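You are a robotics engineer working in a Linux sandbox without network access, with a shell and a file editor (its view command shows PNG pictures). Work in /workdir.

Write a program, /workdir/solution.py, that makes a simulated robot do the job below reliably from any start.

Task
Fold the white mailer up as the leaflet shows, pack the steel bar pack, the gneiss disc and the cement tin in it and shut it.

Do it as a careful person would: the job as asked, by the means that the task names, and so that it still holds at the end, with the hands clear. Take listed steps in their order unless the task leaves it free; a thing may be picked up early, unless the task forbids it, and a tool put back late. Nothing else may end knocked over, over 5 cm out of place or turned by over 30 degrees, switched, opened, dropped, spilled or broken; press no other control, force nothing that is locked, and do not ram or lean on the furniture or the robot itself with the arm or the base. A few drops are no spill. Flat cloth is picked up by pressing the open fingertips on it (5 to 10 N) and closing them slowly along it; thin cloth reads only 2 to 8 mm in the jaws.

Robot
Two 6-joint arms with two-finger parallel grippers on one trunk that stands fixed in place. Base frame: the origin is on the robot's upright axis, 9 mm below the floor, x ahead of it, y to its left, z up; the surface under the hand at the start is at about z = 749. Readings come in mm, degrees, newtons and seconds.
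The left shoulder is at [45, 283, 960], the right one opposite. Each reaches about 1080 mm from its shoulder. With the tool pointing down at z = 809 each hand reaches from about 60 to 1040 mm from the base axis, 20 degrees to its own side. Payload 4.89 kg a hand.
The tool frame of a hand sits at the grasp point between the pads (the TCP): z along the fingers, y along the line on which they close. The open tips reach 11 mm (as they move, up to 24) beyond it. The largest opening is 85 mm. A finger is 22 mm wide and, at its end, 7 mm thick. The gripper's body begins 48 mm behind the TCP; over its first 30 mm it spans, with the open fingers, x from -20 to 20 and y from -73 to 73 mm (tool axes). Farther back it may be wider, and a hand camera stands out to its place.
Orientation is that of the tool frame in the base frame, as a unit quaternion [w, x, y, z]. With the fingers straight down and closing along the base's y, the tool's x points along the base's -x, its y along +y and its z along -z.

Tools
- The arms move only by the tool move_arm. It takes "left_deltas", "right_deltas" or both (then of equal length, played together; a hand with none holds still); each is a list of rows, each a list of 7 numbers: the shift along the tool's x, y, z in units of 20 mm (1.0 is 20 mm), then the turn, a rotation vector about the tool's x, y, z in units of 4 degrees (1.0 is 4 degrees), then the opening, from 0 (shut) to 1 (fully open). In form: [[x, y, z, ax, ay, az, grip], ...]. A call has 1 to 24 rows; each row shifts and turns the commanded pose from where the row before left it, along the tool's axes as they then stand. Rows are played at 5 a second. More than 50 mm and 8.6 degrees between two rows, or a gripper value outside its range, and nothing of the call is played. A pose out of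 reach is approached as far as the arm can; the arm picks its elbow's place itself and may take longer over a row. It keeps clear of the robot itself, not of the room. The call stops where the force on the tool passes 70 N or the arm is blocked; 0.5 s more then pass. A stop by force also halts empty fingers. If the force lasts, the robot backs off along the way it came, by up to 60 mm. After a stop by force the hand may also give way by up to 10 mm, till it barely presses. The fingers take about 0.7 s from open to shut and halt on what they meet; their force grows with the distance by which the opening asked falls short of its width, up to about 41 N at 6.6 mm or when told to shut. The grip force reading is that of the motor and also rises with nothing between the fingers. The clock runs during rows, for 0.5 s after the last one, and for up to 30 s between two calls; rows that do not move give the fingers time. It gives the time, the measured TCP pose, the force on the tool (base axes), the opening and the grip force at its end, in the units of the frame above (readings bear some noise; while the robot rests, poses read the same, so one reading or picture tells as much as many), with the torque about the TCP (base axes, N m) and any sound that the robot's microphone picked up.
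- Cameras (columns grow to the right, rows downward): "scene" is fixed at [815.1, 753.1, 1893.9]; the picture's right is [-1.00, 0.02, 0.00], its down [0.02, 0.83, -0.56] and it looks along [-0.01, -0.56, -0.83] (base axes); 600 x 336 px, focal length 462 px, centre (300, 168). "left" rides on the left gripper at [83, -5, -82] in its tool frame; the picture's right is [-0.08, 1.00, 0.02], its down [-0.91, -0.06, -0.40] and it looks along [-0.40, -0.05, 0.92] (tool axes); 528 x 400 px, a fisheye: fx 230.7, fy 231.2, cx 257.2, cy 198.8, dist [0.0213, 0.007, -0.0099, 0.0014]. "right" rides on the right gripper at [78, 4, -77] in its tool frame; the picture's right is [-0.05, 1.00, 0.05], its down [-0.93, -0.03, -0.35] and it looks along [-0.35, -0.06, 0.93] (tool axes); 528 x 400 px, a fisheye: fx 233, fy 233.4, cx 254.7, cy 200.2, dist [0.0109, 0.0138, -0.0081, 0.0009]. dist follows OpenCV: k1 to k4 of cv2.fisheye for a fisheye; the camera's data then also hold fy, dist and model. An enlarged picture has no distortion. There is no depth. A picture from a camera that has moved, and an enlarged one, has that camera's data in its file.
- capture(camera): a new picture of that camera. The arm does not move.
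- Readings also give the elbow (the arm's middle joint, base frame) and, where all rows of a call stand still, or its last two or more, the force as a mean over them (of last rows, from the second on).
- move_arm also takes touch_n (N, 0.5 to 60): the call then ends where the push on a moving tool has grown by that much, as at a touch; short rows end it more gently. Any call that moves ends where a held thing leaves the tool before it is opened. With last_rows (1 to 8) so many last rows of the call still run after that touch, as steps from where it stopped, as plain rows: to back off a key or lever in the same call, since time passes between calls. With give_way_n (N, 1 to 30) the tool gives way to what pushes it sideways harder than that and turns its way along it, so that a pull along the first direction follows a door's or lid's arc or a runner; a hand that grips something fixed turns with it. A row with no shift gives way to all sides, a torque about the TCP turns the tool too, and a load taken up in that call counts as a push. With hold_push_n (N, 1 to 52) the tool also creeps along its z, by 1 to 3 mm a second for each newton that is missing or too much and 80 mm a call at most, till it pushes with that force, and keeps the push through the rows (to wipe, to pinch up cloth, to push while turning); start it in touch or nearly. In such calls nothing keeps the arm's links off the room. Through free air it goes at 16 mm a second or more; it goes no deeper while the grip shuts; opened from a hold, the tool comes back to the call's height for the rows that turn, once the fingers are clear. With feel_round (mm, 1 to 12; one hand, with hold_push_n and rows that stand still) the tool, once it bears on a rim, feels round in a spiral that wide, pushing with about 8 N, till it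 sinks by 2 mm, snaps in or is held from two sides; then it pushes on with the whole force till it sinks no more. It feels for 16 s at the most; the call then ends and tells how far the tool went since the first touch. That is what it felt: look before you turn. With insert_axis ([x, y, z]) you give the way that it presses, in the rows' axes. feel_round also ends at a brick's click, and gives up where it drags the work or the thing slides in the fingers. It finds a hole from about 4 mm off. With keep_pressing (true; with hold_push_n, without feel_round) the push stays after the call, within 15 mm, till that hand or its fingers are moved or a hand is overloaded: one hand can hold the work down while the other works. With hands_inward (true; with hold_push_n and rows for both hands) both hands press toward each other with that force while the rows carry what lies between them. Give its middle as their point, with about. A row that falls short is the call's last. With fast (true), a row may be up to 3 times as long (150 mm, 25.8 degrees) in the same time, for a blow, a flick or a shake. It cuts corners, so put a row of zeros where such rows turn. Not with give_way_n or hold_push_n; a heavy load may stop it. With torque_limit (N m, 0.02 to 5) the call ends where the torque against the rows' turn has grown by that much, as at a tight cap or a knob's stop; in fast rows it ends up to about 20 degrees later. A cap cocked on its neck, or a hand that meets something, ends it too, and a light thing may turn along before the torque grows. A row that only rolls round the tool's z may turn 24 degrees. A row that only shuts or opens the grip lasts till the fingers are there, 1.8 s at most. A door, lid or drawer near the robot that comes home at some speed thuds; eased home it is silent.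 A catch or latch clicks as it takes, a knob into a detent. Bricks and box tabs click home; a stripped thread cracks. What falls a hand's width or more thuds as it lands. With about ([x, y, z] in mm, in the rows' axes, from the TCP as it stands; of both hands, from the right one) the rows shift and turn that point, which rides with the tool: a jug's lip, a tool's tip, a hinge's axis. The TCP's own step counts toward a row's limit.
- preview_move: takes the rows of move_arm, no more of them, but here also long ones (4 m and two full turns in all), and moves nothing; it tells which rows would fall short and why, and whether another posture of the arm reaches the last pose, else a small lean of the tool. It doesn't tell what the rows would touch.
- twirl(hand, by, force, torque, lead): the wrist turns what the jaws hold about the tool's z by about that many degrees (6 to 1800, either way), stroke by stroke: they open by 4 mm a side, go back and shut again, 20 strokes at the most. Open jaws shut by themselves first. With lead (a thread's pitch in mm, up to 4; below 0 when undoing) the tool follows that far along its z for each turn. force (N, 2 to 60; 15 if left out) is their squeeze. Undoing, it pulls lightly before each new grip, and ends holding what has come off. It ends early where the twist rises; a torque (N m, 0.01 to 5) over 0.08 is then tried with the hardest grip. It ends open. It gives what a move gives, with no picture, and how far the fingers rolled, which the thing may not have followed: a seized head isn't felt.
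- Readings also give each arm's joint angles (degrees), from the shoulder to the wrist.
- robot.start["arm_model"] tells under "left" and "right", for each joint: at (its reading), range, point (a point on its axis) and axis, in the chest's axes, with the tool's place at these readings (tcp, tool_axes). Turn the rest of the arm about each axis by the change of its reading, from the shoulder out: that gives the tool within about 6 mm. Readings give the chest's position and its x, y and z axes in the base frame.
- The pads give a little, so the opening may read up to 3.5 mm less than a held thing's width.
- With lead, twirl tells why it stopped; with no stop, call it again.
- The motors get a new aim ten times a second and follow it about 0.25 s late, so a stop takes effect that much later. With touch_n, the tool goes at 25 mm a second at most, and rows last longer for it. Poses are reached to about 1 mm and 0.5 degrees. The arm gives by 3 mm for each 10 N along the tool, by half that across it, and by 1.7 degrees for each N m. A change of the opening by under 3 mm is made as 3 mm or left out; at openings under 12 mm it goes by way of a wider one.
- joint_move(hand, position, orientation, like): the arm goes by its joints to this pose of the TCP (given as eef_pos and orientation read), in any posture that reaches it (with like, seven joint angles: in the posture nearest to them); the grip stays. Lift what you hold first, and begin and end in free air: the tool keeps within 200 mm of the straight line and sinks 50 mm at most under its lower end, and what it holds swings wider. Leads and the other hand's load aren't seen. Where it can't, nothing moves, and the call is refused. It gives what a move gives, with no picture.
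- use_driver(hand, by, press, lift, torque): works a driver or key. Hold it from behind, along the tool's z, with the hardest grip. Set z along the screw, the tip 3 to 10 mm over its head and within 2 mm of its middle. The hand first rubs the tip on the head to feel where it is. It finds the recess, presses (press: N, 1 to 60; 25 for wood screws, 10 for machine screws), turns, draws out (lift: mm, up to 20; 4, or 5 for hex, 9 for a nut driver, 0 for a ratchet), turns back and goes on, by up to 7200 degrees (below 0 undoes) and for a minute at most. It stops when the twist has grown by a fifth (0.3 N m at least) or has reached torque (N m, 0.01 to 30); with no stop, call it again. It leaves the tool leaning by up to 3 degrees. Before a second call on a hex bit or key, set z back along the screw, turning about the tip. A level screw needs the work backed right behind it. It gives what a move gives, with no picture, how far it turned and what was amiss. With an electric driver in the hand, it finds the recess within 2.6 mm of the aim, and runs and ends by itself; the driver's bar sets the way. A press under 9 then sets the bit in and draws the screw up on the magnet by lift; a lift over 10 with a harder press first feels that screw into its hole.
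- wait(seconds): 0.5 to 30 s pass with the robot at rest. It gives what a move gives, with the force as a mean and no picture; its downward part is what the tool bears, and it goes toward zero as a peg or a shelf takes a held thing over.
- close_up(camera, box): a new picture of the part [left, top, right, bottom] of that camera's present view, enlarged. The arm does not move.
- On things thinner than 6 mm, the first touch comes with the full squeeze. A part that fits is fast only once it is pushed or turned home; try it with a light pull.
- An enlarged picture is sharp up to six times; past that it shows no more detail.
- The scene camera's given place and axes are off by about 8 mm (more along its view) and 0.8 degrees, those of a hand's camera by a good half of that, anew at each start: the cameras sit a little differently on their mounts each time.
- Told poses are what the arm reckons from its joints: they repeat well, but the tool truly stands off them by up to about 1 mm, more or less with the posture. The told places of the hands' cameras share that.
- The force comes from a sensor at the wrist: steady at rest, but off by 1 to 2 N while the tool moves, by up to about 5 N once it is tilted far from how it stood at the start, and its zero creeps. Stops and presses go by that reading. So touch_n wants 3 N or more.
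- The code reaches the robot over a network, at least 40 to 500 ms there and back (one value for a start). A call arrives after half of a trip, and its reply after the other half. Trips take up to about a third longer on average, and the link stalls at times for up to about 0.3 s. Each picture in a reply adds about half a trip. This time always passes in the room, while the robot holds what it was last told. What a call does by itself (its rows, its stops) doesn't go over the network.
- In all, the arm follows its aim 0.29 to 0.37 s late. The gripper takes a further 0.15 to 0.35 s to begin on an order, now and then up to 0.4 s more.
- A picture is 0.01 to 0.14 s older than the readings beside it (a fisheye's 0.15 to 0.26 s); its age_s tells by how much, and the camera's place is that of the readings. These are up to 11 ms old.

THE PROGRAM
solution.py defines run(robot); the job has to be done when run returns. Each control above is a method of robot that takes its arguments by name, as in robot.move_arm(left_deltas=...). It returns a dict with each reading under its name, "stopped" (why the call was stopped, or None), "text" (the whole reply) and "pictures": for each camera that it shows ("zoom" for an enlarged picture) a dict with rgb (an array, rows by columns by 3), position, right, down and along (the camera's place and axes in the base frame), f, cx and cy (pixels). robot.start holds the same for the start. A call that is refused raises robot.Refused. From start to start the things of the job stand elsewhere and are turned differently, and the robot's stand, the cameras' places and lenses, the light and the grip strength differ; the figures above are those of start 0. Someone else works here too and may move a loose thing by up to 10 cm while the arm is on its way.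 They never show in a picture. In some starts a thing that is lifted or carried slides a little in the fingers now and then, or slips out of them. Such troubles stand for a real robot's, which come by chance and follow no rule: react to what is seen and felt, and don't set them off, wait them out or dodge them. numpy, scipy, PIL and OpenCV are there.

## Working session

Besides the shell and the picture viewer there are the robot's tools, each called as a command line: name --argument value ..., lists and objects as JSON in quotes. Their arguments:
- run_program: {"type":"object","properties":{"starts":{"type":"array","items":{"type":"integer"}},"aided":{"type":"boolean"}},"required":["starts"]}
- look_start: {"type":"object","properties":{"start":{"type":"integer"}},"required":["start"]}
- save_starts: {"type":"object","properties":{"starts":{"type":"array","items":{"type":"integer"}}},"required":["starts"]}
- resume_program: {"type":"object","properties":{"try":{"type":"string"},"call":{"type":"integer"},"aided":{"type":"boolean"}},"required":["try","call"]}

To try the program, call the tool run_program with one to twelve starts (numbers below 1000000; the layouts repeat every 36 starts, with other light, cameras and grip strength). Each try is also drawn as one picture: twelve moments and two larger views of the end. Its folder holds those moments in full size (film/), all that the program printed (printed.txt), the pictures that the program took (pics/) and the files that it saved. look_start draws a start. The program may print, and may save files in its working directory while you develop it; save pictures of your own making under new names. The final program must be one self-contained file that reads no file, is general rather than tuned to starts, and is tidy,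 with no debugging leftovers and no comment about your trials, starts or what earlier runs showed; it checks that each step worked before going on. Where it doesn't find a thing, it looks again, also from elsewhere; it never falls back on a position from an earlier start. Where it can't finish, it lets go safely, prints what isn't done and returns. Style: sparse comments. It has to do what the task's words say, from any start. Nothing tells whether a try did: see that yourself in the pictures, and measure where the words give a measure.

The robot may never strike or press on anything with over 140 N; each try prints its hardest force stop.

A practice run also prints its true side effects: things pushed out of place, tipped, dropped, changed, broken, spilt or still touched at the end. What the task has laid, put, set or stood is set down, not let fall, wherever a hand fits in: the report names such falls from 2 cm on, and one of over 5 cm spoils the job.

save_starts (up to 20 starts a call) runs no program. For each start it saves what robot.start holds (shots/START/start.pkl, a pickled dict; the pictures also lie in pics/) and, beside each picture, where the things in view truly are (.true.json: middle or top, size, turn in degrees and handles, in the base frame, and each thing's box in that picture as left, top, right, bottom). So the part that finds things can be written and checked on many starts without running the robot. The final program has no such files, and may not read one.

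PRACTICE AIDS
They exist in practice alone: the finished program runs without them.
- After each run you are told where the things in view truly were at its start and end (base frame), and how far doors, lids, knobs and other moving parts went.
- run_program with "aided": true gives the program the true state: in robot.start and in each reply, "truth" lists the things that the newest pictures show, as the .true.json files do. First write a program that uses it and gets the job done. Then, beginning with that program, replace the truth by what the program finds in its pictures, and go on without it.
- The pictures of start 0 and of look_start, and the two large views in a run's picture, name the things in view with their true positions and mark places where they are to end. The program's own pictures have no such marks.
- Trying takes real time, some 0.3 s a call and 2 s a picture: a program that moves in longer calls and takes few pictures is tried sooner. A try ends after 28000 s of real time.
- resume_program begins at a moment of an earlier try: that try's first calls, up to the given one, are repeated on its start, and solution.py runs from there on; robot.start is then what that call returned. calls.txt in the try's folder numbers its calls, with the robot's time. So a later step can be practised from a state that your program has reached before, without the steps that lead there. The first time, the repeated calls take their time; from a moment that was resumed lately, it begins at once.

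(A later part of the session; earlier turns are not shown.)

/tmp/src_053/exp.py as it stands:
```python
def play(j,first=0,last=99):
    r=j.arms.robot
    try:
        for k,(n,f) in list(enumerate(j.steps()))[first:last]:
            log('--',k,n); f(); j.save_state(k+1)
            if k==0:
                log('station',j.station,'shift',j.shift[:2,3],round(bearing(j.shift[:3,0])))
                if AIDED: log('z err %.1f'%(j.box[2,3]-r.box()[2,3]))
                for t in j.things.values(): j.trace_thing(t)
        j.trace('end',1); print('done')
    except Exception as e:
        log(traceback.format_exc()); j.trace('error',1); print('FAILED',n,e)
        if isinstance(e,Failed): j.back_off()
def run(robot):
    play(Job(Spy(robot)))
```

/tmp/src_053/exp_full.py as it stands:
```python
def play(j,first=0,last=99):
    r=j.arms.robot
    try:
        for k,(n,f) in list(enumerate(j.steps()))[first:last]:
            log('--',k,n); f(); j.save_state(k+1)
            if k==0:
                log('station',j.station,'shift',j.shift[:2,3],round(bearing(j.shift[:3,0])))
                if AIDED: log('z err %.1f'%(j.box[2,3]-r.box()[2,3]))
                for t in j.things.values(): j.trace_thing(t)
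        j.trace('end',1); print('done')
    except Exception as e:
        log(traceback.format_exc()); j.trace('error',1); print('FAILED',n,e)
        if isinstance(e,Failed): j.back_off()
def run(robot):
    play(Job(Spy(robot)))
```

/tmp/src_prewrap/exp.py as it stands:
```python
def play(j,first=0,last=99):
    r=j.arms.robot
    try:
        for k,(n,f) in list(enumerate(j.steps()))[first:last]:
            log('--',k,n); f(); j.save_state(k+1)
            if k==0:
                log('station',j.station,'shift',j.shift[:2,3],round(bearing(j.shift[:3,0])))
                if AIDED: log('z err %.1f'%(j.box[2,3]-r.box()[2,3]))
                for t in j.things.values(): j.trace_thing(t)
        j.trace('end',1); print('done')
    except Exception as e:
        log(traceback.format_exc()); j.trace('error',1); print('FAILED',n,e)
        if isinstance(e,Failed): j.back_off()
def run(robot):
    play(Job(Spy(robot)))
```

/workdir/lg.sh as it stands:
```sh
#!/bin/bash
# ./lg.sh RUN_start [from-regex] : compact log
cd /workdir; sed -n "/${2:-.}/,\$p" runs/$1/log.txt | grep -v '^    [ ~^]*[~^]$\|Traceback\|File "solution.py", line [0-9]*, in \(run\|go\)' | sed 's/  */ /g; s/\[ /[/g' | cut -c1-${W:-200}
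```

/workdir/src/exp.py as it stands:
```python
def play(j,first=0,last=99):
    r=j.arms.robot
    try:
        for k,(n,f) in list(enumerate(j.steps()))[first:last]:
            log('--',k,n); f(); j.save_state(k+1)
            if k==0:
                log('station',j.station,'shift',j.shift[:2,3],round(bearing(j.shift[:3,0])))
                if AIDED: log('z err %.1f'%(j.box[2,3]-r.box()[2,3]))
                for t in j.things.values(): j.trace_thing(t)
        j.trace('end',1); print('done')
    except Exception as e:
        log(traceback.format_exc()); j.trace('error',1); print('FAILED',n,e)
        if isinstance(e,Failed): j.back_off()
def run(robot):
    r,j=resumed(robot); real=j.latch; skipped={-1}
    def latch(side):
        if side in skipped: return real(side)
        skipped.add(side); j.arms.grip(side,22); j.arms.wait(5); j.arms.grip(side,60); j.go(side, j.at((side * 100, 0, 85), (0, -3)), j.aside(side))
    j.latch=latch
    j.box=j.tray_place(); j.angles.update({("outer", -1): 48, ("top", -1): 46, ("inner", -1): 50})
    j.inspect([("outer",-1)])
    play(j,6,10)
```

```bash
cd /workdir && W=170 ./lg.sh 065_start146 | grep -v '~~\| ear \|lifted\|lowered\| lean \|fits\|pinched' | head -36
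```

```text
 6 380.7 inspected l[-181 -46 170] e1 w0 F[0 0 0] r[260 -41 169] e1 w0 F[1 0 1] box [0 -1 0 0] lbe=89 lfe=88 liw=29 low=51 lwt=54 rfe=91 riw=1 rwt=1
-- 6 rolling the left wall over
!! fetch
 17 399.5 inspected l[-220 -70 170] e1 w0 F[0 -1 0] r[220 -70 169] e1 w0 F[1 -1 1] box [1 -2 0 0] lfe=88 liw=29 low=51 lwt=54 rbe=89 rfe=91 riw=1 rwt=1
 25 418.1 stood l[-90 0 71] e1 w53 F[1 -2 2] r[51 -62 40] e1 w3 F[2 0 1] box [1 -1 0 0] bw=78 fw=90 lbe=90 lfe=90 liw=29 low=84 lwt=53 rbe=89 rfe=91
 26 419.9 level l[-82 1 56] e2 w53 F[0 -1 3] r[51 -62 40] e1 w3 F[1 0 1] box [1 -1 0 0] bw=78 fw=90 lbe=94 lfe=90 liw=43 low=87 lwt=62 rbe=89 rfe=91
 30 427.4 upright l[-82 0 55] e1 w53 F[-1 -1 1] r[50 71 221] e2 w0 F[1 0 1] box [6 -1 -1 0] bw=89 fw=86 lbe=90 lfe=90 liw=40 low=82 lwt=70 l=3
 31 429.0 astride l[-95 0 21] e1 w53 F[1 -1 1] r[50 71 221] e2 w0 F[1 0 1] box [-3 -3 -2 0] bw=89 fw=86 lbe=90 lfe=89 liw=51 low=89 lwt=97 l=2
 32 430.3 near l[-96 0 19] e1 w35 F[0 -1 1] r[50 71 221] e2 w0 F[1 1 1] box [-2 -3 -2 0] bw=89 fw=86 lbe=90 lfe=90 liw=59 low=90 lwt=98 l=2
 34 434.8 righted l[-100 0 20] e0 w9 F[1 -1 -1] r[50 71 221] e2 w0 F[1 0 1] box [0 0 0 0] bw=89 fw=86 lbe=90 lfe=90 liw=118 low=90 lwt=61 l=2
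 >> 36 heard: click, click
 46 451.3 inspected l[-220 -76 170] e1 w0 F[0 -1 1] r[220 -64 169] e1 w0 F[0 0 1] box [1 -1 0 0] liw=100 low=90 lwt=79 rbe=89 rfe=91 riw=1
== state 7 call 46
-- 7 pressing its tabs home
 >> 48 touch
 48 460.1 tamp l[-100 0 67] e0 w0 F[2 -1 2] r[220 -64 169] e0 w0 F[1 0 1] box [1 -1 0 0] bw=90 fw=88 liw=94 low=90 lwt=86 l=2 rfe=91 riw=1
== state 8 call 49
-- 8 rolling the right wall over
 59 481.8 level l[-51 -61 40] e1 w3 F[-1 -3 0] r[84 -1 72] e1 w53 F[2 0 2] box [1 1 0 0] fw=90 liw=94 low=90 lwt=85 l=1 rbe=90 rfe=91 riw=12 row=90 rwt=72
 60 483.5 astride l[-50 -61 40] e1 w3 F[1 -2 0] r[95 -1 22] e1 w53 F[0 0 2] box [1 1 0 0] bw=90 fw=90 liw=94 low=90 lwt=85 rbe=90 rfe=90 riw=53 row=90 rwt=99
 61 484.7 near l[-50 -61 40] e1 w3 F[2 -2 0] r[95 -1 19] e1 w35 F[-1 -1 0] box [1 1 0 0] bw=90 fw=90 liw=94 low=90 lwt=85 rbe=90 rfe=90 riw=60 row=90 rwt=99
 72 502.5 inspected l[-220 -71 170] e1 w0 F[1 -1 1] r[220 -71 170] e1 w0 F[1 0 1] box [0 -1 0 0] liw=94 low=90 lwt=85 rbe=89 rfe=89 riw=53 row=52 rwt=54
!! not folded
 80 522.4 stood l[-50 -61 40] e1 w3 F[0 -1 1] r[90 -1 71] e1 w52 F[1 0 1] box [0 0 0 0] fw=90 liw=94 low=90 lwt=85 l=1 rbe=89 rfe=89 riw=53 row=87 rwt=54
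 81 524.2 level l[-50 -61 40] e1 w3 F[1 -1 1] r[81 -1 55] e1 w52 F[1 0 0] box [0 0 0 0] bw=90 fw=90 liw=94 low=90 lwt=85 rbe=89 rfe=89 riw=53 row=87 rwt=55
 82 525.9 astride l[-50 -61 40] e1 w3 F[0 -1 1] r[94 -1 22] e1 w52 F[0 0 1] box [1 0 0 0] bw=90 fw=90 liw=94 low=90 lwt=85 rbe=89 rfe=89 riw=73 row=88 rwt=78
 83 527.1 near l[-50 -61 40] e1 w3 F[0 -1 1] r[95 -1 18] e1 w35 F[1 1 0] box [0 0 0 0] bw=90 fw=90 liw=94 low=90 lwt=85 rbe=90 rfe=90 riw=81 row=89 rwt=79
 85 532.8 righted l[-50 -61 40] e1 w3 F[0 -1 1] r[100 -1 21] e1 w9 F[1 1 0] box [0 0 0 0] bw=90 fw=90 liw=94 low=90 lwt=85 rbe=90 rfe=90 riw=119 row=90 rwt=60
 >> 87 heard: click, click
 98 549.4 inspected l[-219 -71 169] e1 w0 F[1 -1 1] r[220 -72 170] e1 w0 F[0 0 1] box [1 -1 0 0] fw=90 liw=94 low=90 lwt=85 l=1 riw=102 row=90 rwt=77
== state 9 call 98
-- 9 pressing its tabs home
 >> 100 touch
100 557.3 tamp l[-219 -71 169] e0 w0 F[0 -1 1] r[99 0 66] e0 w0 F[-1 0 2] box [1 -1 0 0] bw=90 fw=90 liw=94 lwt=85 l=1 riw=89 row=90 rwt=91
 >> 103 touch
103 563.4 tamp l[-101 0 67] e0 w0 F[0 -1 1] r[220 -71 169] e0 w0 F[0 0 1] box [1 -1 0 0] bw=90 fw=90 liw=94 low=90 lwt=85 l=1 riw=89 rwt=91
```

```bash
cd /workdir && cp src/exp_full.py src/exp.py && echo "STATE=None" > src/state.py && ./build.sh && cp -r src /tmp/src_065
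```

```text
(no output)
```

run_program --starts '[235,236,237,238,239,240,241,242,247,248,249,174]' --aided true

```text
start 235: the program ran to its end; ended at 911 s after 416 calls; force stops 0; side effects: none; picture: runs/066_start235/film.png
truly, at the start (base frame, mm): white mailer middle [706.0, 98.0, 742.0], turned -92.0 degrees; steel bar pack middle [904.0, 420.0, 749.0], turned 169.0 degrees; white mailer inside top [710.0, 98.0, 743.0], turned -92.0 degrees; gneiss disc middle [520.0, -2.0, 750.0], turned 46.0 degrees; cement tin middle [600.0, -174.0, 750.0], turned -125.0 degrees; white mailer right front ear middle [609.0, -25.0, 742.0], turned to -0.0 degrees (shut 90.0, open 0.0); white mailer right inner wall middle [698.0, -106.0, 742.0], turned to 0.0 degrees (shut 90.0, open 0.0); white mailer right wall top middle [699.0, -72.0, 742.0], turned to 0.0 degrees (shut 90.0, open 0.0); white mailer right outer wall middle [701.0, -37.0, 742.0], turned to 0.0 degrees (shut 90.0, open 0.0); white mailer left front ear middle [620.0, 229.0, 742.0], turned to -0.0 degrees (shut 90.0, open 0.0); white mailer left inner wall middle [715.0, 302.0, 742.0], turned to 0.0 degrees (shut 90.0, open 0.0); white mailer left wall top middle [714.0, 268.0, 742.0], turned to 0.0 degrees (shut 90.0, open 0.0); white mailer front wall middle [614.0, 102.0, 742.0], turned to 0.0 degrees (shut 90.0, open 0.0); white mailer left outer wall middle [712.0, 233.0, 742.0], turned to 0.0 degrees (shut 90.0, open 0.0); white mailer right back ear middle [792.0, -33.0, 742.0], turned to 0.0 degrees (shut 90.0, open 0.0); white mailer left back ear middle [803.0, 221.0, 742.0], turned to 0.0 degrees (shut 90.0, open 0.0)
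truly, at the end (base frame, mm): white mailer left wall top middle [732.0, 217.0, 805.0], turned to 91.7 degrees (shut 90.0, open 0.0); white mailer right wall top middle [634.0, 42.0, 805.0], turned to 86.7 degrees (shut 90.0, open 0.0); white mailer left outer wall middle [733.0, 220.0, 773.0], turned to 89.6 degrees (shut 90.0, open 0.0); white mailer right outer wall middle [632.0, 39.0, 773.0], turned to 89.6 degrees (shut 90.0, open 0.0); white mailer left lid wing middle [727.0, 208.0, 779.0], turned to 94.6 degrees (shut 90.0, open 0.0); white mailer left inner wall middle [730.0, 214.0, 773.0], turned to 87.6 degrees (shut 90.0, open 0.0); white mailer right inner wall middle [636.0, 45.0, 774.0], turned to 92.6 degrees (shut 90.0, open 0.0); white mailer right lid wing middle [639.0, 51.0, 779.0], turned to 96.1 degrees (shut 90.0, open 0.0); white mailer lid middle [683.0, 129.0, 802.0], turned to 91.0 degrees (shut 90.0, open 0.0); white mailer front wall middle [629.0, 160.0, 773.0], turned to 89.2 degrees (shut 90.0, open 0.0); white mailer tuck flap middle [631.0, 158.0, 772.0], turned to 88.6 degrees (shut 90.0, open 0.0)
truly, parts that move: white mailer right front ear turns from 90 (shut) to 0 (open) degrees: -0 at the start, -27.9 to 159.1 on the way, 89.6 at the end; white mailer right inner wall turns from 90 (shut) to 0 (open) degrees: 0 at the start, 0 to 120.5 on the way, 92.6 at the end; white mailer right wall top turns from 90 (shut) to 0 (open) degrees: 0 at the start, 0 to 98.9 on the way, 86.7 at the end; white mailer right outer wall turns from 90 (shut) to 0 (open) degrees: 0 at the start, 0 to 90.4 on the way, 89.6 at the end; white mailer left front ear turns from 90 (shut) to 0 (open) degrees: -0 at the start, -27.9 to 163.3 on the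 way, 89.5 at the end; white mailer left inner wall turns from 90 (shut) to 0 (open) degrees: 0 at the start, 0 to 114.8 on the way, 87.6 at the end; white mailer left wall top turns from 90 (shut) to 0 (open) degrees: 0 at the start, 0 to 98.9 on the way, 91.7 at the end; white mailer front wall turns from 90 (shut) to 0 (open) degrees: 0 at the start, -4.1 to 146.9 on the way, 89.2 at the end
done

start 236: the program ran to its end; ended at 823 s after 419 calls; force stops 0; side effects: none; picture: runs/066_start236/film.png
truly, at the start (base frame, mm): white mailer middle [713.0, 122.0, 736.0], turned -177.0 degrees; steel bar pack middle [1015.0, 181.0, 742.0], turned 86.0 degrees; white mailer inside top [714.0, 118.0, 737.0], turned -177.0 degrees; gneiss disc middle [592.0, -148.0, 743.0], turned -154.0 degrees; cement tin middle [481.0, -130.0, 743.0], turned 2.0 degrees; white mailer right front ear middle [582.0, 207.0, 736.0], turned to -0.0 degrees (shut 90.0, open 0.0); white mailer front wall middle [709.0, 214.0, 736.0], turned to 0.0 degrees (shut 90.0, open 0.0); white mailer right lid wing middle [607.0, -69.0, 736.0], turned to 0.0 degrees (shut 90.0, open 0.0); white mailer right outer wall middle [579.0, 115.0, 736.0], turned to 0.0 degrees (shut 90.0, open 0.0); white mailer right wall top middle [544.0, 113.0, 736.0], turned to 0.0 degrees (shut 90.0, open 0.0); white mailer right inner wall middle [510.0, 112.0, 736.0], turned to 0.0 degrees (shut 90.0, open 0.0); white mailer left front ear middle [836.0, 220.0, 736.0], turned to -0.0 degrees (shut 90.0, open 0.0); white mailer tuck flap middle [727.0, -150.0, 736.0], turned to -0.0 degrees (shut 90.0, open 0.0); white mailer right back ear middle [591.0, 24.0, 736.0], turned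 to 0.0 degrees (shut 90.0, open 0.0); white mailer lid middle [723.0, -62.0, 736.0], turned to -0.0 degrees (shut 90.0, open 0.0); white mailer left outer wall middle [848.0, 128.0, 736.0], turned to 0.0 degrees (shut 90.0, open 0.0)
truly, at the end (base frame, mm): white mailer right wall top middle [620.0, 26.0, 799.0], turned to 84.8 degrees (shut 90.0, open 0.0); white mailer left wall top middle [721.0, 199.0, 799.0], turned to 91.5 degrees (shut 90.0, open 0.0); white mailer right front ear middle [590.0, 44.0, 766.0], turned to 89.5 degrees (shut 90.0, open 0.0); white mailer right outer wall middle [618.0, 23.0, 767.0], turned to 89.6 degrees (shut 90.0, open 0.0); white mailer left outer wall middle [723.0, 202.0, 767.0], turned to 89.6 degrees (shut 90.0, open 0.0); white mailer right inner wall middle [622.0, 30.0, 768.0], turned to 94.5 degrees (shut 90.0, open 0.0); white mailer right lid wing middle [625.0, 35.0, 773.0], turned to 94.8 degrees (shut 90.0, open 0.0); white mailer left inner wall middle [719.0, 196.0, 767.0], turned to 87.8 degrees (shut 90.0, open 0.0); white mailer left lid wing middle [716.0, 190.0, 773.0], turned to 95.6 degrees (shut 90.0, open 0.0); white mailer lid middle [671.0, 113.0, 796.0], turned to 91.0 degrees (shut 90.0, open 0.0); white mailer front wall middle [617.0, 144.0, 767.0], turned to 89.2 degrees (shut 90.0, open 0.0); white mailer tuck flap middle [619.0, 142.0, 766.0], turned to 88.6 degrees (shut 90.0, open 0.0); white mailer back wall middle [723.0, 82.0, 767.0], turned to 91.2 degrees (shut 90.0, open 0.0)
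truly, parts that move: white mailer right front ear turns from 90 (shut) to 0 (open) degrees: -0 at the start, -28.8 to 158.8 on the way, 89.5 at the end; white mailer front wall turns from 90 (shut) to 0 (open) degrees: 0 at the start, -4.3 to 147.3 on the way, 89.2 at the end; white mailer right lid wing turns from 90 (shut) to 0 (open) degrees: 0 at the start, 0 to 160.7 on the way, 94.8 at the end; white mailer right outer wall turns from 90 (shut) to 0 (open) degrees: 0 at the start, 0 to 90.4 on the way, 89.6 at the end; white mailer right wall top turns from 90 (shut) to 0 (open) degrees: 0 at the start, 0 to 98.9 on the way, 84.8 at the end; white mailer right inner wall turns from 90 (shut) to 0 (open) degrees: 0 at the start, 0 to 119.6 on the way, 94.5 at the end; white mailer left front ear turns from 90 (shut) to 0 (open) degrees: -0 at the start, -28.8 to 160.9 on the way, 89.5 at the end; white mailer tuck flap turns from 90 (shut) to 0 (open) degrees: -0 at the start, -0.6 to 111.1 on the way, 88.6 at the end
done

start 237: the program ran to its end; ended at 855 s after 429 calls; force stops 0; side effects: none; picture: runs/066_start237/film.png
truly, at the start (base frame, mm): white mailer middle [712.0, 178.0, 749.0], turned -76.0 degrees; steel bar pack middle [477.0, 14.0, 756.0], turned 41.0 degrees; white mailer inside top [715.0, 179.0, 751.0], turned -76.0 degrees; gneiss disc middle [662.0, -102.0, 756.0], turned -49.0 degrees; cement tin middle [831.0, 576.0, 757.0], turned 148.0 degrees; white mailer left inner wall middle [663.0, 377.0, 749.0], turned to 0.0 degrees (shut 90.0, open 0.0); white mailer left wall top middle [671.0, 343.0, 749.0], turned to 0.0 degrees (shut 90.0, open 0.0); white mailer right front ear middle [653.0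, 33.0, 749.0], turned to -0.0 degrees (shut 90.0, open 0.0); white mailer left front ear middle [592.0, 280.0, 749.0], turned to -0.0 degrees (shut 90.0, open 0.0); white mailer right inner wall middle [760.0, -20.0, 749.0], turned to 0.0 degrees (shut 90.0, open 0.0); white mailer left outer wall middle [679.0, 310.0, 749.0], turned to 0.0 degrees (shut 90.0, open 0.0); white mailer right wall top middle [752.0, 14.0, 749.0], turned to 0.0 degrees (shut 90.0, open 0.0); white mailer right outer wall middle [744.0, 47.0, 749.0], turned to 0.0 degrees (shut 90.0, open 0.0); white mailer left back ear middle [770.0, 324.0, 749.0], turned to 0.0 degrees (shut 90.0, open 0.0); white mailer front wall middle [621.0, 156.0, 749.0], turned to 0.0 degrees (shut 90.0, open 0.0); white mailer right back ear middle [831.0, 77.0, 749.0], turned to 0.0 degrees (shut 90.0, open 0.0)
truly, at the end (base frame, mm): white mailer right wall top middle [590.0, 92.0, 813.0], turned to 83.6 degrees (shut 90.0, open 0.0); white mailer left wall top middle [673.0, 275.0, 812.0], turned to 92.4 degrees (shut 90.0, open 0.0); white mailer right outer wall middle [589.0, 89.0, 781.0], turned to 89.6 degrees (shut 90.0, open 0.0); white mailer left outer wall middle [674.0, 278.0, 781.0], turned to 89.6 degrees (shut 90.0, open 0.0); white mailer right inner wall middle [592.0, 96.0, 782.0], turned to 95.7 degrees (shut 90.0, open 0.0); white mailer right lid wing middle [595.0, 101.0, 786.0], turned to 94.7 degrees (shut 90.0, open 0.0); white mailer left lid wing middle [669.0, 265.0, 786.0], turned to 94.9 degrees (shut 90.0, open 0.0); white mailer left inner wall middle [671.0, 271.0, 781.0], turned to 86.9 degrees (shut 90.0, open 0.0); white mailer lid middle [632.0, 183.0, 810.0], turned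 to 91.2 degrees (shut 90.0, open 0.0); white mailer front wall middle [575.0, 209.0, 780.0], turned to 89.3 degrees (shut 90.0, open 0.0); white mailer back wall middle [687.0, 158.0, 781.0], turned to 91.0 degrees (shut 90.0, open 0.0)
truly, parts that move: white mailer left inner wall turns from 90 (shut) to 0 (open) degrees: 0 at the start, 0 to 111.2 on the way, 86.9 at the end; white mailer left wall top turns from 90 (shut) to 0 (open) degrees: 0 at the start, 0 to 98.5 on the way, 92.4 at the end; white mailer right front ear turns from 90 (shut) to 0 (open) degrees: -0 at the start, -24.6 to 159.2 on the way, 89.6 at the end; white mailer left front ear turns from 90 (shut) to 0 (open) degrees: -0 at the start, -24.6 to 160.8 on the way, 89.5 at the end; white mailer right inner wall turns from 90 (shut) to 0 (open) degrees: 0 at the start, 0 to 119.5 on the way, 95.7 at the end; white mailer left outer wall turns from 90 (shut) to 0 (open) degrees: 0 at the start, 0 to 90.4 on the way, 89.6 at the end; white mailer right wall top turns from 90 (shut) to 0 (open) degrees: 0 at the start, 0 to 99.3 on the way, 83.6 at the end; white mailer right outer wall turns from 90 (shut) to 0 (open) degrees: 0 at the start, 0 to 90.4 on the way, 89.6 at the end
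done

start 238: the program ran to its end; ended at 775 s after 407 calls; force stops 0; side effects: none; picture: runs/066_start238/film.png
truly, at the start (base frame, mm): white mailer middle [769.0, 111.0, 735.0], turned -133.0 degrees; steel bar pack middle [1012.0, 154.0, 742.0], turned 2.0 degrees; white mailer inside top [772.0, 108.0, 737.0], turned -133.0 degrees; gneiss disc middle [522.0, -216.0, 744.0], turned 59.0 degrees; cement tin middle [489.0, -123.0, 743.0], turned -15.0 degrees; white mailer right inner wall middle [631.0, -40.0, 735.0], turned to 0.0 degrees (shut 90.0, open 0.0); white mailer right front ear middle [615.0, 79.0, 735.0], turned to -0.0 degrees (shut 90.0, open 0.0); white mailer front wall middle [701.0, 174.0, 735.0], turned to 0.0 degrees (shut 90.0, open 0.0); white mailer right back ear middle [750.0, -45.0, 735.0], turned to 0.0 degrees (shut 90.0, open 0.0); white mailer right wall top middle [654.0, -14.0, 735.0], turned to 0.0 degrees (shut 90.0, open 0.0); white mailer right lid wing middle [828.0, -100.0, 735.0], turned to 0.0 degrees (shut 90.0, open 0.0); white mailer right outer wall middle [678.0, 11.0, 735.0], turned to 0.0 degrees (shut 90.0, open 0.0); white mailer left front ear middle [787.0, 267.0, 735.0], turned to -0.0 degrees (shut 90.0, open 0.0); white mailer back wall middle [838.0, 48.0, 735.0], turned to -0.0 degrees (shut 90.0, open 0.0); white mailer lid middle [905.0, -14.0, 735.0], turned to -0.0 degrees (shut 90.0, open 0.0)
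truly, at the end (base frame, mm): white mailer right wall top middle [653.0, 17.0, 798.0], turned to 90.4 degrees (shut 90.0, open 0.0); white mailer left wall top middle [754.0, 190.0, 799.0], turned to 84.3 degrees (shut 90.0, open 0.0); white mailer right outer wall middle [651.0, 14.0, 767.0], turned to 89.6 degrees (shut 90.0, open 0.0); white mailer left outer wall middle [755.0, 193.0, 767.0], turned to 89.6 degrees (shut 90.0, open 0.0); white mailer right inner wall middle [655.0, 20.0, 767.0], turned to 89.0 degrees (shut 90.0, open 0.0); white mailer right lid wing middle [658.0, 25.0, 773.0], turned to 94.5 degrees (shut 90.0, open 0.0); white mailer left inner wall middle [752.0, 187.0, 768.0], turned to 95.0 degrees (shut 90.0, open 0.0); white mailer left lid wing middle [749.0, 181.0, 773.0], turned to 94.3 degrees (shut 90.0, open 0.0); white mailer lid middle [704.0, 103.0, 796.0], turned to 91.0 degrees (shut 90.0, open 0.0); white mailer front wall middle [650.0, 135.0, 767.0], turned to 89.2 degrees (shut 90.0, open 0.0); white mailer back wall middle [756.0, 73.0, 767.0], turned to 91.2 degrees (shut 90.0, open 0.0)
truly, parts that move: white mailer right inner wall turns from 90 (shut) to 0 (open) degrees: 0 at the start, 0 to 113.5 on the way, 89 at the end; white mailer right front ear turns from 90 (shut) to 0 (open) degrees: -0 at the start, -26.1 to 158 on the way, 89.6 at the end; white mailer front wall turns from 90 (shut) to 0 (open) degrees: 0 at the start, -4.2 to 145.8 on the way, 89.2 at the end; white mailer right back ear turns from 90 (shut) to 0 (open) degrees: 0 at the start, -13.8 to 158.4 on the way, 89.6 at the end; white mailer right wall top turns from 90 (shut) to 0 (open) degrees: 0 at the start, 0 to 99.5 on the way,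 90.4 at the end; white mailer right lid wing turns from 90 (shut) to 0 (open) degrees: 0 at the start, 0 to 160.5 on the way, 94.5 at the end; white mailer right outer wall turns from 90 (shut) to 0 (open) degrees: 0 at the start, 0 to 90.5 on the way, 89.6 at the end; white mailer left front ear turns from 90 (shut) to 0 (open) degrees: -0 at the start, -26.1 to 159.9 on the way, 89.6 at the end
done

start 239: the program ran to its end; ended at 802 s after 411 calls; force stops 0; side effects: none; picture: runs/066_start239/film.png
truly, at the start (base frame, mm): white mailer middle [732.0, 55.0, 745.0], turned -135.0 degrees; steel bar pack middle [632.0, -252.0, 753.0], turned 119.0 degrees; white mailer inside top [735.0, 52.0, 747.0], turned -135.0 degrees; gneiss disc middle [1002.0, 306.0, 753.0], turned 127.0 degrees; cement tin middle [437.0, -140.0, 753.0], turned -178.0 degrees; white mailer right lid wing middle [783.0, -158.0, 745.0], turned to 0.0 degrees (shut 90.0, open 0.0); white mailer right back ear middle [708.0, -100.0, 745.0], turned to 0.0 degrees (shut 90.0, open 0.0); white mailer right inner wall middle [588.0, -91.0, 745.0], turned to 0.0 degrees (shut 90.0, open 0.0); white mailer right wall top middle [612.0, -66.0, 745.0], turned to 0.0 degrees (shut 90.0, open 0.0); white mailer left front ear middle [756.0, 210.0, 745.0], turned to -0.0 degrees (shut 90.0, open 0.0); white mailer front wall middle [666.0, 120.0, 745.0], turned to 0.0 degrees (shut 90.0, open 0.0); white mailer right outer wall middle [637.0, -41.0, 745.0], turned to 0.0 degrees (shut 90.0, open 0.0); white mailer lid middle [863.0, -75.0, 745.0], turned to -0.0 degrees (shut 90.0, open 0.0); white mailer tuck flap middle [926.0, -136.0, 745.0], turned to -0.0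 degrees (shut 90.0, open 0.0); white mailer back wall middle [798.0, -11.0, 745.0], turned to -0.0 degrees (shut 90.0, open 0.0); white mailer left outer wall middle [826.0, 151.0, 745.0], turned to 0.0 degrees (shut 90.0, open 0.0)
truly, at the end (base frame, mm): white mailer middle [655.0, 115.0, 745.0], turned -131.0 degrees; steel bar pack middle [696.0, 156.0, 756.0], turned 140.0 degrees; white mailer inside top [658.0, 113.0, 747.0], turned -131.0 degrees; gneiss disc middle [600.0, 90.0, 756.0], turned 79.0 degrees; cement tin middle [663.0, 81.0, 756.0], turned 141.0 degrees; white mailer right lid wing middle [616.0, 29.0, 864.0], turned to 93.6 degrees (shut 90.0, open 0.0); white mailer left lid wing middle [734.0, 165.0, 864.0], turned to 95.5 degrees (shut 90.0, open 0.0); white mailer right wall top middle [589.0, 40.0, 809.0], turned to 81.4 degrees (shut 90.0, open 0.0); white mailer left wall top middle [721.0, 191.0, 808.0], turned to 93.7 degrees (shut 90.0, open 0.0); white mailer tuck flap middle [667.0, 105.0, 941.0], turned to 49.0 degrees (shut 90.0, open 0.0); white mailer left outer wall middle [723.0, 193.0, 777.0], turned to 89.6 degrees (shut 90.0, open 0.0); white mailer right outer wall middle [587.0, 37.0, 777.0], turned to 89.6 degrees (shut 90.0, open 0.0); white mailer right inner wall middle [591.0, 43.0, 778.0], turned to 97.8 degrees (shut 90.0, open 0.0); white mailer left inner wall middle [718.0, 188.0, 777.0], turned to 85.6 degrees (shut 90.0, open 0.0); white mailer right back ear middle [614.0, 18.0, 775.0], turned to 89.6 degrees (shut 90.0, open 0.0); white mailer lid middle [693.0, 82.0, 867.0], turned to 8.9 degrees (shut 90.0, open 0.0)
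truly, parts that move: white mailer right lid wing turns from 90 (shut) to 0 (open) degrees: 0 at the start, 0 to 159.3 on the way, 93.6 at the end; white mailer right back ear turns from 90 (shut) to 0 (open) degrees: 0 at the start, -15 to 155.1 on the way, 89.6 at the end; white mailer right inner wall turns from 90 (shut) to 0 (open) degrees: 0 at the start, 0 to 120.6 on the way, 97.8 at the end; white mailer right wall top turns from 90 (shut) to 0 (open) degrees: 0 at the start, 0 to 98.7 on the way, 81.4 at the end; white mailer left front ear turns from 90 (shut) to 0 (open) degrees: -0 at the start, -27.9 to 161.9 on the way, 89.5 at the end; white mailer front wall turns from 90 (shut) to 0 (open) degrees: 0 at the start, -4.1 to 147.1 on the way, 89.8 at the end; white mailer right outer wall turns from 90 (shut) to 0 (open) degrees: 0 at the start, 0 to 90.4 on the way, 89.6 at the end; white mailer lid turns from 90 (shut) to 0 (open) degrees: -0 at the start, -4.3 to 21.2 on the way, 8.9 at the end
FAILED creasing the lid a wing has caught on the rim

start 240: the program ran to its end; ended at 857 s after 432 calls; force stops 0; side effects: none; picture: runs/066_start240/film.png
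truly, at the start (base frame, mm): white mailer middle [718.0, 94.0, 749.0], turned -144.0 degrees; steel bar pack middle [509.0, -109.0, 756.0], turned -107.0 degrees; white mailer inside top [720.0, 91.0, 751.0], turned -144.0 degrees; gneiss disc middle [977.0, 297.0, 757.0], turned -134.0 degrees; cement tin middle [355.0, -119.0, 757.0], turned -8.0 degrees; white mailer front wall middle [663.0, 169.0, 749.0], turned to 0.0 degrees (shut 90.0, open 0.0); white mailer left front ear middle [767.0, 244.0, 749.0], turned to -0.0 degrees (shut 90.0, open 0.0); white mailer right inner wall middle [553.0, -26.0, 749.0], turned to 0.0 degrees (shut 90.0, open 0.0); white mailer right wall top middle [581.0, -5.0, 749.0], turned to 0.0 degrees (shut 90.0, open 0.0); white mailer right back ear middle [669.0, -55.0, 749.0], turned to 0.0 degrees (shut 90.0, open 0.0); white mailer right outer wall middle [609.0, 15.0, 749.0], turned to 0.0 degrees (shut 90.0, open 0.0); white mailer right front ear middle [561.0, 94.0, 749.0], turned to -0.0 degrees (shut 90.0, open 0.0); white mailer right lid wing middle [734.0, -123.0, 749.0], turned to 0.0 degrees (shut 90.0, open 0.0); white mailer left outer wall middle [827.0, 174.0, 749.0], turned to 0.0 degrees (shut 90.0, open 0.0); white mailer left wall top middle [855.0, 194.0, 749.0], turned to 0.0 degrees (shut 90.0, open 0.0); white mailer left inner wall middle [883.0, 214.0, 749.0], turned to 0.0 degrees (shut 90.0, open 0.0)
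truly, at the end (base frame, mm): white mailer left wall top middle [732.0, 163.0, 813.0], turned to 89.6 degrees (shut 90.0, open 0.0); white mailer right wall top middle [630.0, -10.0, 813.0], turned to 85.4 degrees (shut 90.0, open 0.0); white mailer left outer wall middle [734.0, 166.0, 781.0], turned to 89.6 degrees (shut 90.0, open 0.0); white mailer right outer wall middle [628.0, -13.0, 781.0], turned to 89.6 degrees (shut 90.0, open 0.0); white mailer left inner wall middle [730.0, 159.0, 782.0], turned to 89.7 degrees (shut 90.0, open 0.0); white mailer left lid wing middle [727.0, 154.0, 787.0], turned to 95.2 degrees (shut 90.0, open 0.0); white mailer right inner wall middle [632.0, -7.0, 782.0], turned to 93.9 degrees (shut 90.0, open 0.0); white mailer right lid wing middle [635.0, -2.0, 787.0], turned to 93.6 degrees (shut 90.0, open 0.0); white mailer lid middle [681.0, 76.0, 810.0], turned to 91.1 degrees (shut 90.0, open 0.0); white mailer front wall middle [628.0, 108.0, 781.0], turned to 89.3 degrees (shut 90.0, open 0.0); white mailer tuck flap middle [630.0, 106.0, 780.0], turned to 88.4 degrees (shut 90.0, open 0.0); white mailer back wall middle [734.0, 45.0, 781.0], turned to 91.1 degrees (shut 90.0, open 0.0)
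truly, parts that move: white mailer front wall turns from 90 (shut) to 0 (open) degrees: 0 at the start, -4.3 to 146.1 on the way, 89.3 at the end; white mailer left front ear turns from 90 (shut) to 0 (open) degrees: -0 at the start, -27 to 162.9 on the way, 89.5 at the end; white mailer right inner wall turns from 90 (shut) to 0 (open) degrees: 0 at the start, 0 to 119.6 on the way, 93.9 at the end; white mailer right wall top turns from 90 (shut) to 0 (open) degrees: 0 at the start, 0 to 98.6 on the way, 85.4 at the end; white mailer right back ear turns from 90 (shut) to 0 (open) degrees: 0 at the start, -14.1 to 153.4 on the way, 89.5 at the end; white mailer right outer wall turns from 90 (shut) to 0 (open) degrees: 0 at the start, 0 to 90.4 on the way, 89.6 at the end; white mailer right front ear turns from 90 (shut) to 0 (open) degrees: -0 at the start, -27 to 161.6 on the way, 89.5 at the end; white mailer right lid wing turns from 90 (shut) to 0 (open) degrees: 0 at the start, 0 to 159.5 on the way, 93.6 at the end
done

start 241: the program ran to its end; ended at 776 s after 428 calls; force stops 0; side effects: none; picture: runs/066_start241/film.png
truly, at the start (base frame, mm): white mailer middle [732.0, 237.0, 740.0], turned -144.0 degrees; steel bar pack middle [898.0, 469.0, 747.0], turned -4.0 degrees; white mailer inside top [734.0, 234.0, 741.0], turned -144.0 degrees; gneiss disc middle [597.0, -31.0, 748.0], turned 119.0 degrees; cement tin middle [760.0, -76.0, 747.0], turned -159.0 degrees; white mailer front wall middle [677.0, 312.0, 740.0], turned to 0.0 degrees (shut 90.0, open 0.0); white mailer right front ear middle [575.0, 235.0, 740.0], turned to -0.0 degrees (shut 90.0, open 0.0); white mailer left front ear middle [780.0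, 386.0, 740.0], turned to -0.0 degrees (shut 90.0, open 0.0); white mailer right inner wall middle [567.0, 116.0, 740.0], turned to 0.0 degrees (shut 90.0, open 0.0); white mailer right back ear middle [683.0, 88.0, 740.0], turned to 0.0 degrees (shut 90.0, open 0.0); white mailer right lid wing middle [749.0, 19.0, 740.0], turned to 0.0 degrees (shut 90.0, open 0.0); white mailer right outer wall middle [623.0, 157.0, 740.0], turned to 0.0 degrees (shut 90.0, open 0.0); white mailer left outer wall middle [840.0, 317.0, 740.0], turned to 0.0 degrees (shut 90.0, open 0.0); white mailer right wall top middle [595.0, 136.0, 740.0], turned to 0.0 degrees (shut 90.0, open 0.0); white mailer left wall top middle [868.0, 338.0, 740.0], turned to 0.0 degrees (shut 90.0, open 0.0); white mailer back wall middle [787.0, 162.0, 740.0], turned to -0.0 degrees (shut 90.0, open 0.0)
truly, at the end (base frame, mm): white mailer left wall top middle [669.0, 269.0, 803.0], turned to 91.0 degrees (shut 90.0, open 0.0); white mailer right wall top middle [587.0, 87.0, 803.0], turned to 87.6 degrees (shut 90.0, open 0.0); white mailer left outer wall middle [671.0, 272.0, 772.0], turned to 89.6 degrees (shut 90.0, open 0.0); white mailer right outer wall middle [585.0, 84.0, 772.0], turned to 89.6 degrees (shut 90.0, open 0.0); white mailer left lid wing middle [666.0, 260.0, 777.0], turned to 94.1 degrees (shut 90.0, open 0.0); white mailer left inner wall middle [668.0, 266.0, 772.0], turned to 88.3 degrees (shut 90.0, open 0.0); white mailer right inner wall middle [588.0, 90.0, 772.0], turned to 91.8 degrees (shut 90.0, open 0.0); white mailer right lid wing middle [591.0, 96.0, 777.0], turned to 95.4 degrees (shut 90.0, open 0.0); white mailer lid middle [628.0, 178.0, 801.0], turned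 to 91.1 degrees (shut 90.0, open 0.0); white mailer front wall middle [572.0, 204.0, 771.0], turned to 89.2 degrees (shut 90.0, open 0.0); white mailer tuck flap middle [574.0, 202.0, 770.0], turned to 88.5 degrees (shut 90.0, open 0.0); white mailer back wall middle [683.0, 153.0, 772.0], turned to 91.1 degrees (shut 90.0, open 0.0)
truly, parts that move: white mailer front wall turns from 90 (shut) to 0 (open) degrees: 0 at the start, -4.2 to 148 on the way, 89.2 at the end; white mailer right front ear turns from 90 (shut) to 0 (open) degrees: -0 at the start, -32.1 to 159.2 on the way, 89.6 at the end; white mailer left front ear turns from 90 (shut) to 0 (open) degrees: -0 at the start, -32.1 to 160.1 on the way, 89.5 at the end; white mailer right inner wall turns from 90 (shut) to 0 (open) degrees: 0 at the start, 0 to 118.6 on the way, 91.8 at the end; white mailer right back ear turns from 90 (shut) to 0 (open) degrees: 0 at the start, -18 to 157.4 on the way, 89.6 at the end; white mailer right lid wing turns from 90 (shut) to 0 (open) degrees: 0 at the start, 0 to 162.1 on the way, 95.4 at the end; white mailer right outer wall turns from 90 (shut) to 0 (open) degrees: 0 at the start, 0 to 90.5 on the way, 89.6 at the end; white mailer left outer wall turns from 90 (shut) to 0 (open) degrees: 0 at the start, 0 to 90.5 on the way, 89.6 at the end
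done

start 242: the program ran to its end; ended at 862 s after 394 calls; force stops 0; side effects: none; picture: runs/066_start242/film.png
truly, at the start (base frame, mm): white mailer middle [698.0, 99.0, 734.0], turned -125.0 degrees; steel bar pack middle [661.0, -134.0, 741.0], turned 179.0 degrees; white mailer inside top [702.0, 97.0, 735.0], turned -125.0 degrees; gneiss disc middle [514.0, -195.0, 742.0], turned 36.0 degrees; cement tin middle [889.0, 481.0, 741.0], turned -11.0 degrees; white mailer right inner wall middle [583.0, -69.0, 734.0], turned to 0.0 degrees (shut 90.0, open 0.0); white mailer right back ear middle [702.0, -58.0, 734.0], turned to 0.0 degrees (shut 90.0, open 0.0); white mailer right wall top middle [602.0, -41.0, 734.0], turned to 0.0 degrees (shut 90.0, open 0.0); white mailer right outer wall middle [622.0, -12.0, 734.0], turned to 0.0 degrees (shut 90.0, open 0.0); white mailer right lid wing middle [786.0, -101.0, 734.0], turned to 0.0 degrees (shut 90.0, open 0.0); white mailer left front ear middle [695.0, 256.0, 734.0], turned to -0.0 degrees (shut 90.0, open 0.0); white mailer right front ear middle [551.0, 46.0, 734.0], turned to -0.0 degrees (shut 90.0, open 0.0); white mailer left inner wall middle [814.0, 267.0, 734.0], turned to 0.0 degrees (shut 90.0, open 0.0); white mailer back wall middle [775.0, 46.0, 734.0], turned to -0.0 degrees (shut 90.0, open 0.0); white mailer left wall top middle [795.0, 239.0, 734.0], turned to 0.0 degrees (shut 90.0, open 0.0); white mailer lid middle [850.0, -6.0, 734.0], turned to -0.0 degrees (shut 90.0, open 0.0)
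truly, at the end (base frame, mm): white mailer right wall top middle [588.0, 53.0, 797.0], turned to 84.9 degrees (shut 90.0, open 0.0); white mailer left wall top middle [668.0, 237.0, 797.0], turned to 89.3 degrees (shut 90.0, open 0.0); white mailer right outer wall middle [587.0, 50.0, 766.0], turned to 89.6 degrees (shut 90.0, open 0.0); white mailer left outer wall middle [669.0, 240.0, 766.0], turned to 89.6 degrees (shut 90.0, open 0.0); white mailer right inner wall middle [590.0, 57.0, 766.0], turned to 94.4 degrees (shut 90.0, open 0.0); white mailer right lid wing middle [592.0, 62.0, 771.0], turned to 94.3 degrees (shut 90.0, open 0.0); white mailer left inner wall middle [666.0, 234.0, 766.0], turned to 90.1 degrees (shut 90.0, open 0.0); white mailer left lid wing middle [664.0, 228.0, 771.0], turned to 95.7 degrees (shut 90.0, open 0.0); white mailer lid middle [628.0, 145.0, 794.0], turned to 91.1 degrees (shut 90.0, open 0.0); white mailer front wall middle [571.0, 170.0, 765.0], turned to 89.2 degrees (shut 90.0, open 0.0); white mailer back wall middle [684.0, 121.0, 765.0], turned to 91.1 degrees (shut 90.0, open 0.0)
truly, parts that move: white mailer right inner wall turns from 90 (shut) to 0 (open) degrees: 0 at the start, 0 to 121 on the way, 94.4 at the end; white mailer right back ear turns from 90 (shut) to 0 (open) degrees: 0 at the start, -14.4 to 156.5 on the way, 89.5 at the end; white mailer right wall top turns from 90 (shut) to 0 (open) degrees: 0 at the start, 0 to 99.3 on the way, 84.9 at the end; white mailer right outer wall turns from 90 (shut) to 0 (open) degrees: 0 at the start, 0 to 90.4 on the way, 89.6 at the end; white mailer right lid wing turns from 90 (shut) to 0 (open) degrees: 0 at the start, 0 to 159.7 on the way, 94.3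 at the end; white mailer left front ear turns from 90 (shut) to 0 (open) degrees: -0 at the start, -33.6 to 163.1 on the way, 89.5 at the end; white mailer right front ear turns from 90 (shut) to 0 (open) degrees: -0 at the start, -33.6 to 159 on the way, 89.5 at the end; white mailer left inner wall turns from 90 (shut) to 0 (open) degrees: 0 at the start, 0 to 119.3 on the way, 90.1 at the end
done

start 247: the program ran to its end; ended at 775 s after 414 calls; force stops 0; side effects: none; picture: runs/066_start247/film.png
truly, at the start (base frame, mm): white mailer middle [734.0, 306.0, 736.0], turned -151.0 degrees; steel bar pack middle [543.0, 84.0, 743.0], turned 47.0 degrees; white mailer inside top [736.0, 302.0, 738.0], turned -151.0 degrees; gneiss disc middle [853.0, 596.0, 744.0], turned 170.0 degrees; cement tin middle [670.0, 69.0, 743.0], turned 137.0 degrees; white mailer right lid wing middle [724.0, 87.0, 736.0], turned to 0.0 degrees (shut 90.0, open 0.0); white mailer right back ear middle [667.0, 163.0, 736.0], turned to 0.0 degrees (shut 90.0, open 0.0); white mailer right inner wall middle [556.0, 206.0, 736.0], turned to 0.0 degrees (shut 90.0, open 0.0); white mailer right wall top middle [586.0, 223.0, 736.0], turned to 0.0 degrees (shut 90.0, open 0.0); white mailer right outer wall middle [616.0, 240.0, 736.0], turned to 0.0 degrees (shut 90.0, open 0.0); white mailer lid middle [824.0, 144.0, 736.0], turned to -0.0 degrees (shut 90.0, open 0.0); white mailer tuck flap middle [867.0, 68.0, 736.0], turned to -0.0 degrees (shut 90.0, open 0.0); white mailer right front ear middle [578.0, 324.0, 736.0], turned to -0.0 degrees (shut 90.0, open 0.0); white mailer back wall middle [780.0, 224.0, 736.0], turned to -0.0 degrees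 (shut 90.0, open 0.0); white mailer front wall middle [689.0, 387.0, 736.0], turned to 0.0 degrees (shut 90.0, open 0.0)
truly, at the end (base frame, mm): white mailer right wall top middle [588.0, 84.0, 799.0], turned to 89.7 degrees (shut 90.0, open 0.0); white mailer left wall top middle [664.0, 269.0, 800.0], turned to 85.1 degrees (shut 90.0, open 0.0); white mailer right outer wall middle [586.0, 81.0, 768.0], turned to 89.6 degrees (shut 90.0, open 0.0); white mailer left outer wall middle [665.0, 273.0, 768.0], turned to 89.6 degrees (shut 90.0, open 0.0); white mailer right inner wall middle [589.0, 88.0, 768.0], turned to 89.6 degrees (shut 90.0, open 0.0); white mailer right lid wing middle [592.0, 94.0, 774.0], turned to 95.2 degrees (shut 90.0, open 0.0); white mailer left inner wall middle [662.0, 266.0, 769.0], turned to 94.2 degrees (shut 90.0, open 0.0); white mailer left lid wing middle [660.0, 260.0, 774.0], turned to 95.2 degrees (shut 90.0, open 0.0); white mailer lid middle [626.0, 177.0, 797.0], turned to 91.1 degrees (shut 90.0, open 0.0); white mailer front wall middle [568.0, 200.0, 768.0], turned to 89.2 degrees (shut 90.0, open 0.0); white mailer tuck flap middle [571.0, 199.0, 767.0], turned to 88.5 degrees (shut 90.0, open 0.0); white mailer back wall middle [682.0, 154.0, 768.0], turned to 91.1 degrees (shut 90.0, open 0.0)
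truly, parts that move: white mailer right lid wing turns from 90 (shut) to 0 (open) degrees: 0 at the start, 0 to 162 on the way, 95.2 at the end; white mailer right back ear turns from 90 (shut) to 0 (open) degrees: 0 at the start, -13 to 157.6 on the way, 89.6 at the end; white mailer right inner wall turns from 90 (shut) to 0 (open) degrees: 0 at the start, 0 to 109.5 on the way, 89.6 at the end; white mailer right wall top turns from 90 (shut) to 0 (open) degrees: 0 at the start, 0 to 99.5 on the way, 89.7 at the end; white mailer right outer wall turns from 90 (shut) to 0 (open) degrees: 0 at the start, 0 to 90.5 on the way, 89.6 at the end; white mailer lid turns from 90 (shut) to 0 (open) degrees: -0 at the start, -3.4 to 91.1 on the way, 91.1 at the end; white mailer tuck flap turns from 90 (shut) to 0 (open) degrees: -0 at the start, -0.2 to 112 on the way, 88.5 at the end; white mailer right front ear turns from 90 (shut) to 0 (open) degrees: -0 at the start, -33.8 to 158.8 on the way, 89.6 at the end
done

start 248: the program ran to its end; ended at 747 s after 393 calls; force stops 0; side effects: none; picture: runs/066_start248/film.png
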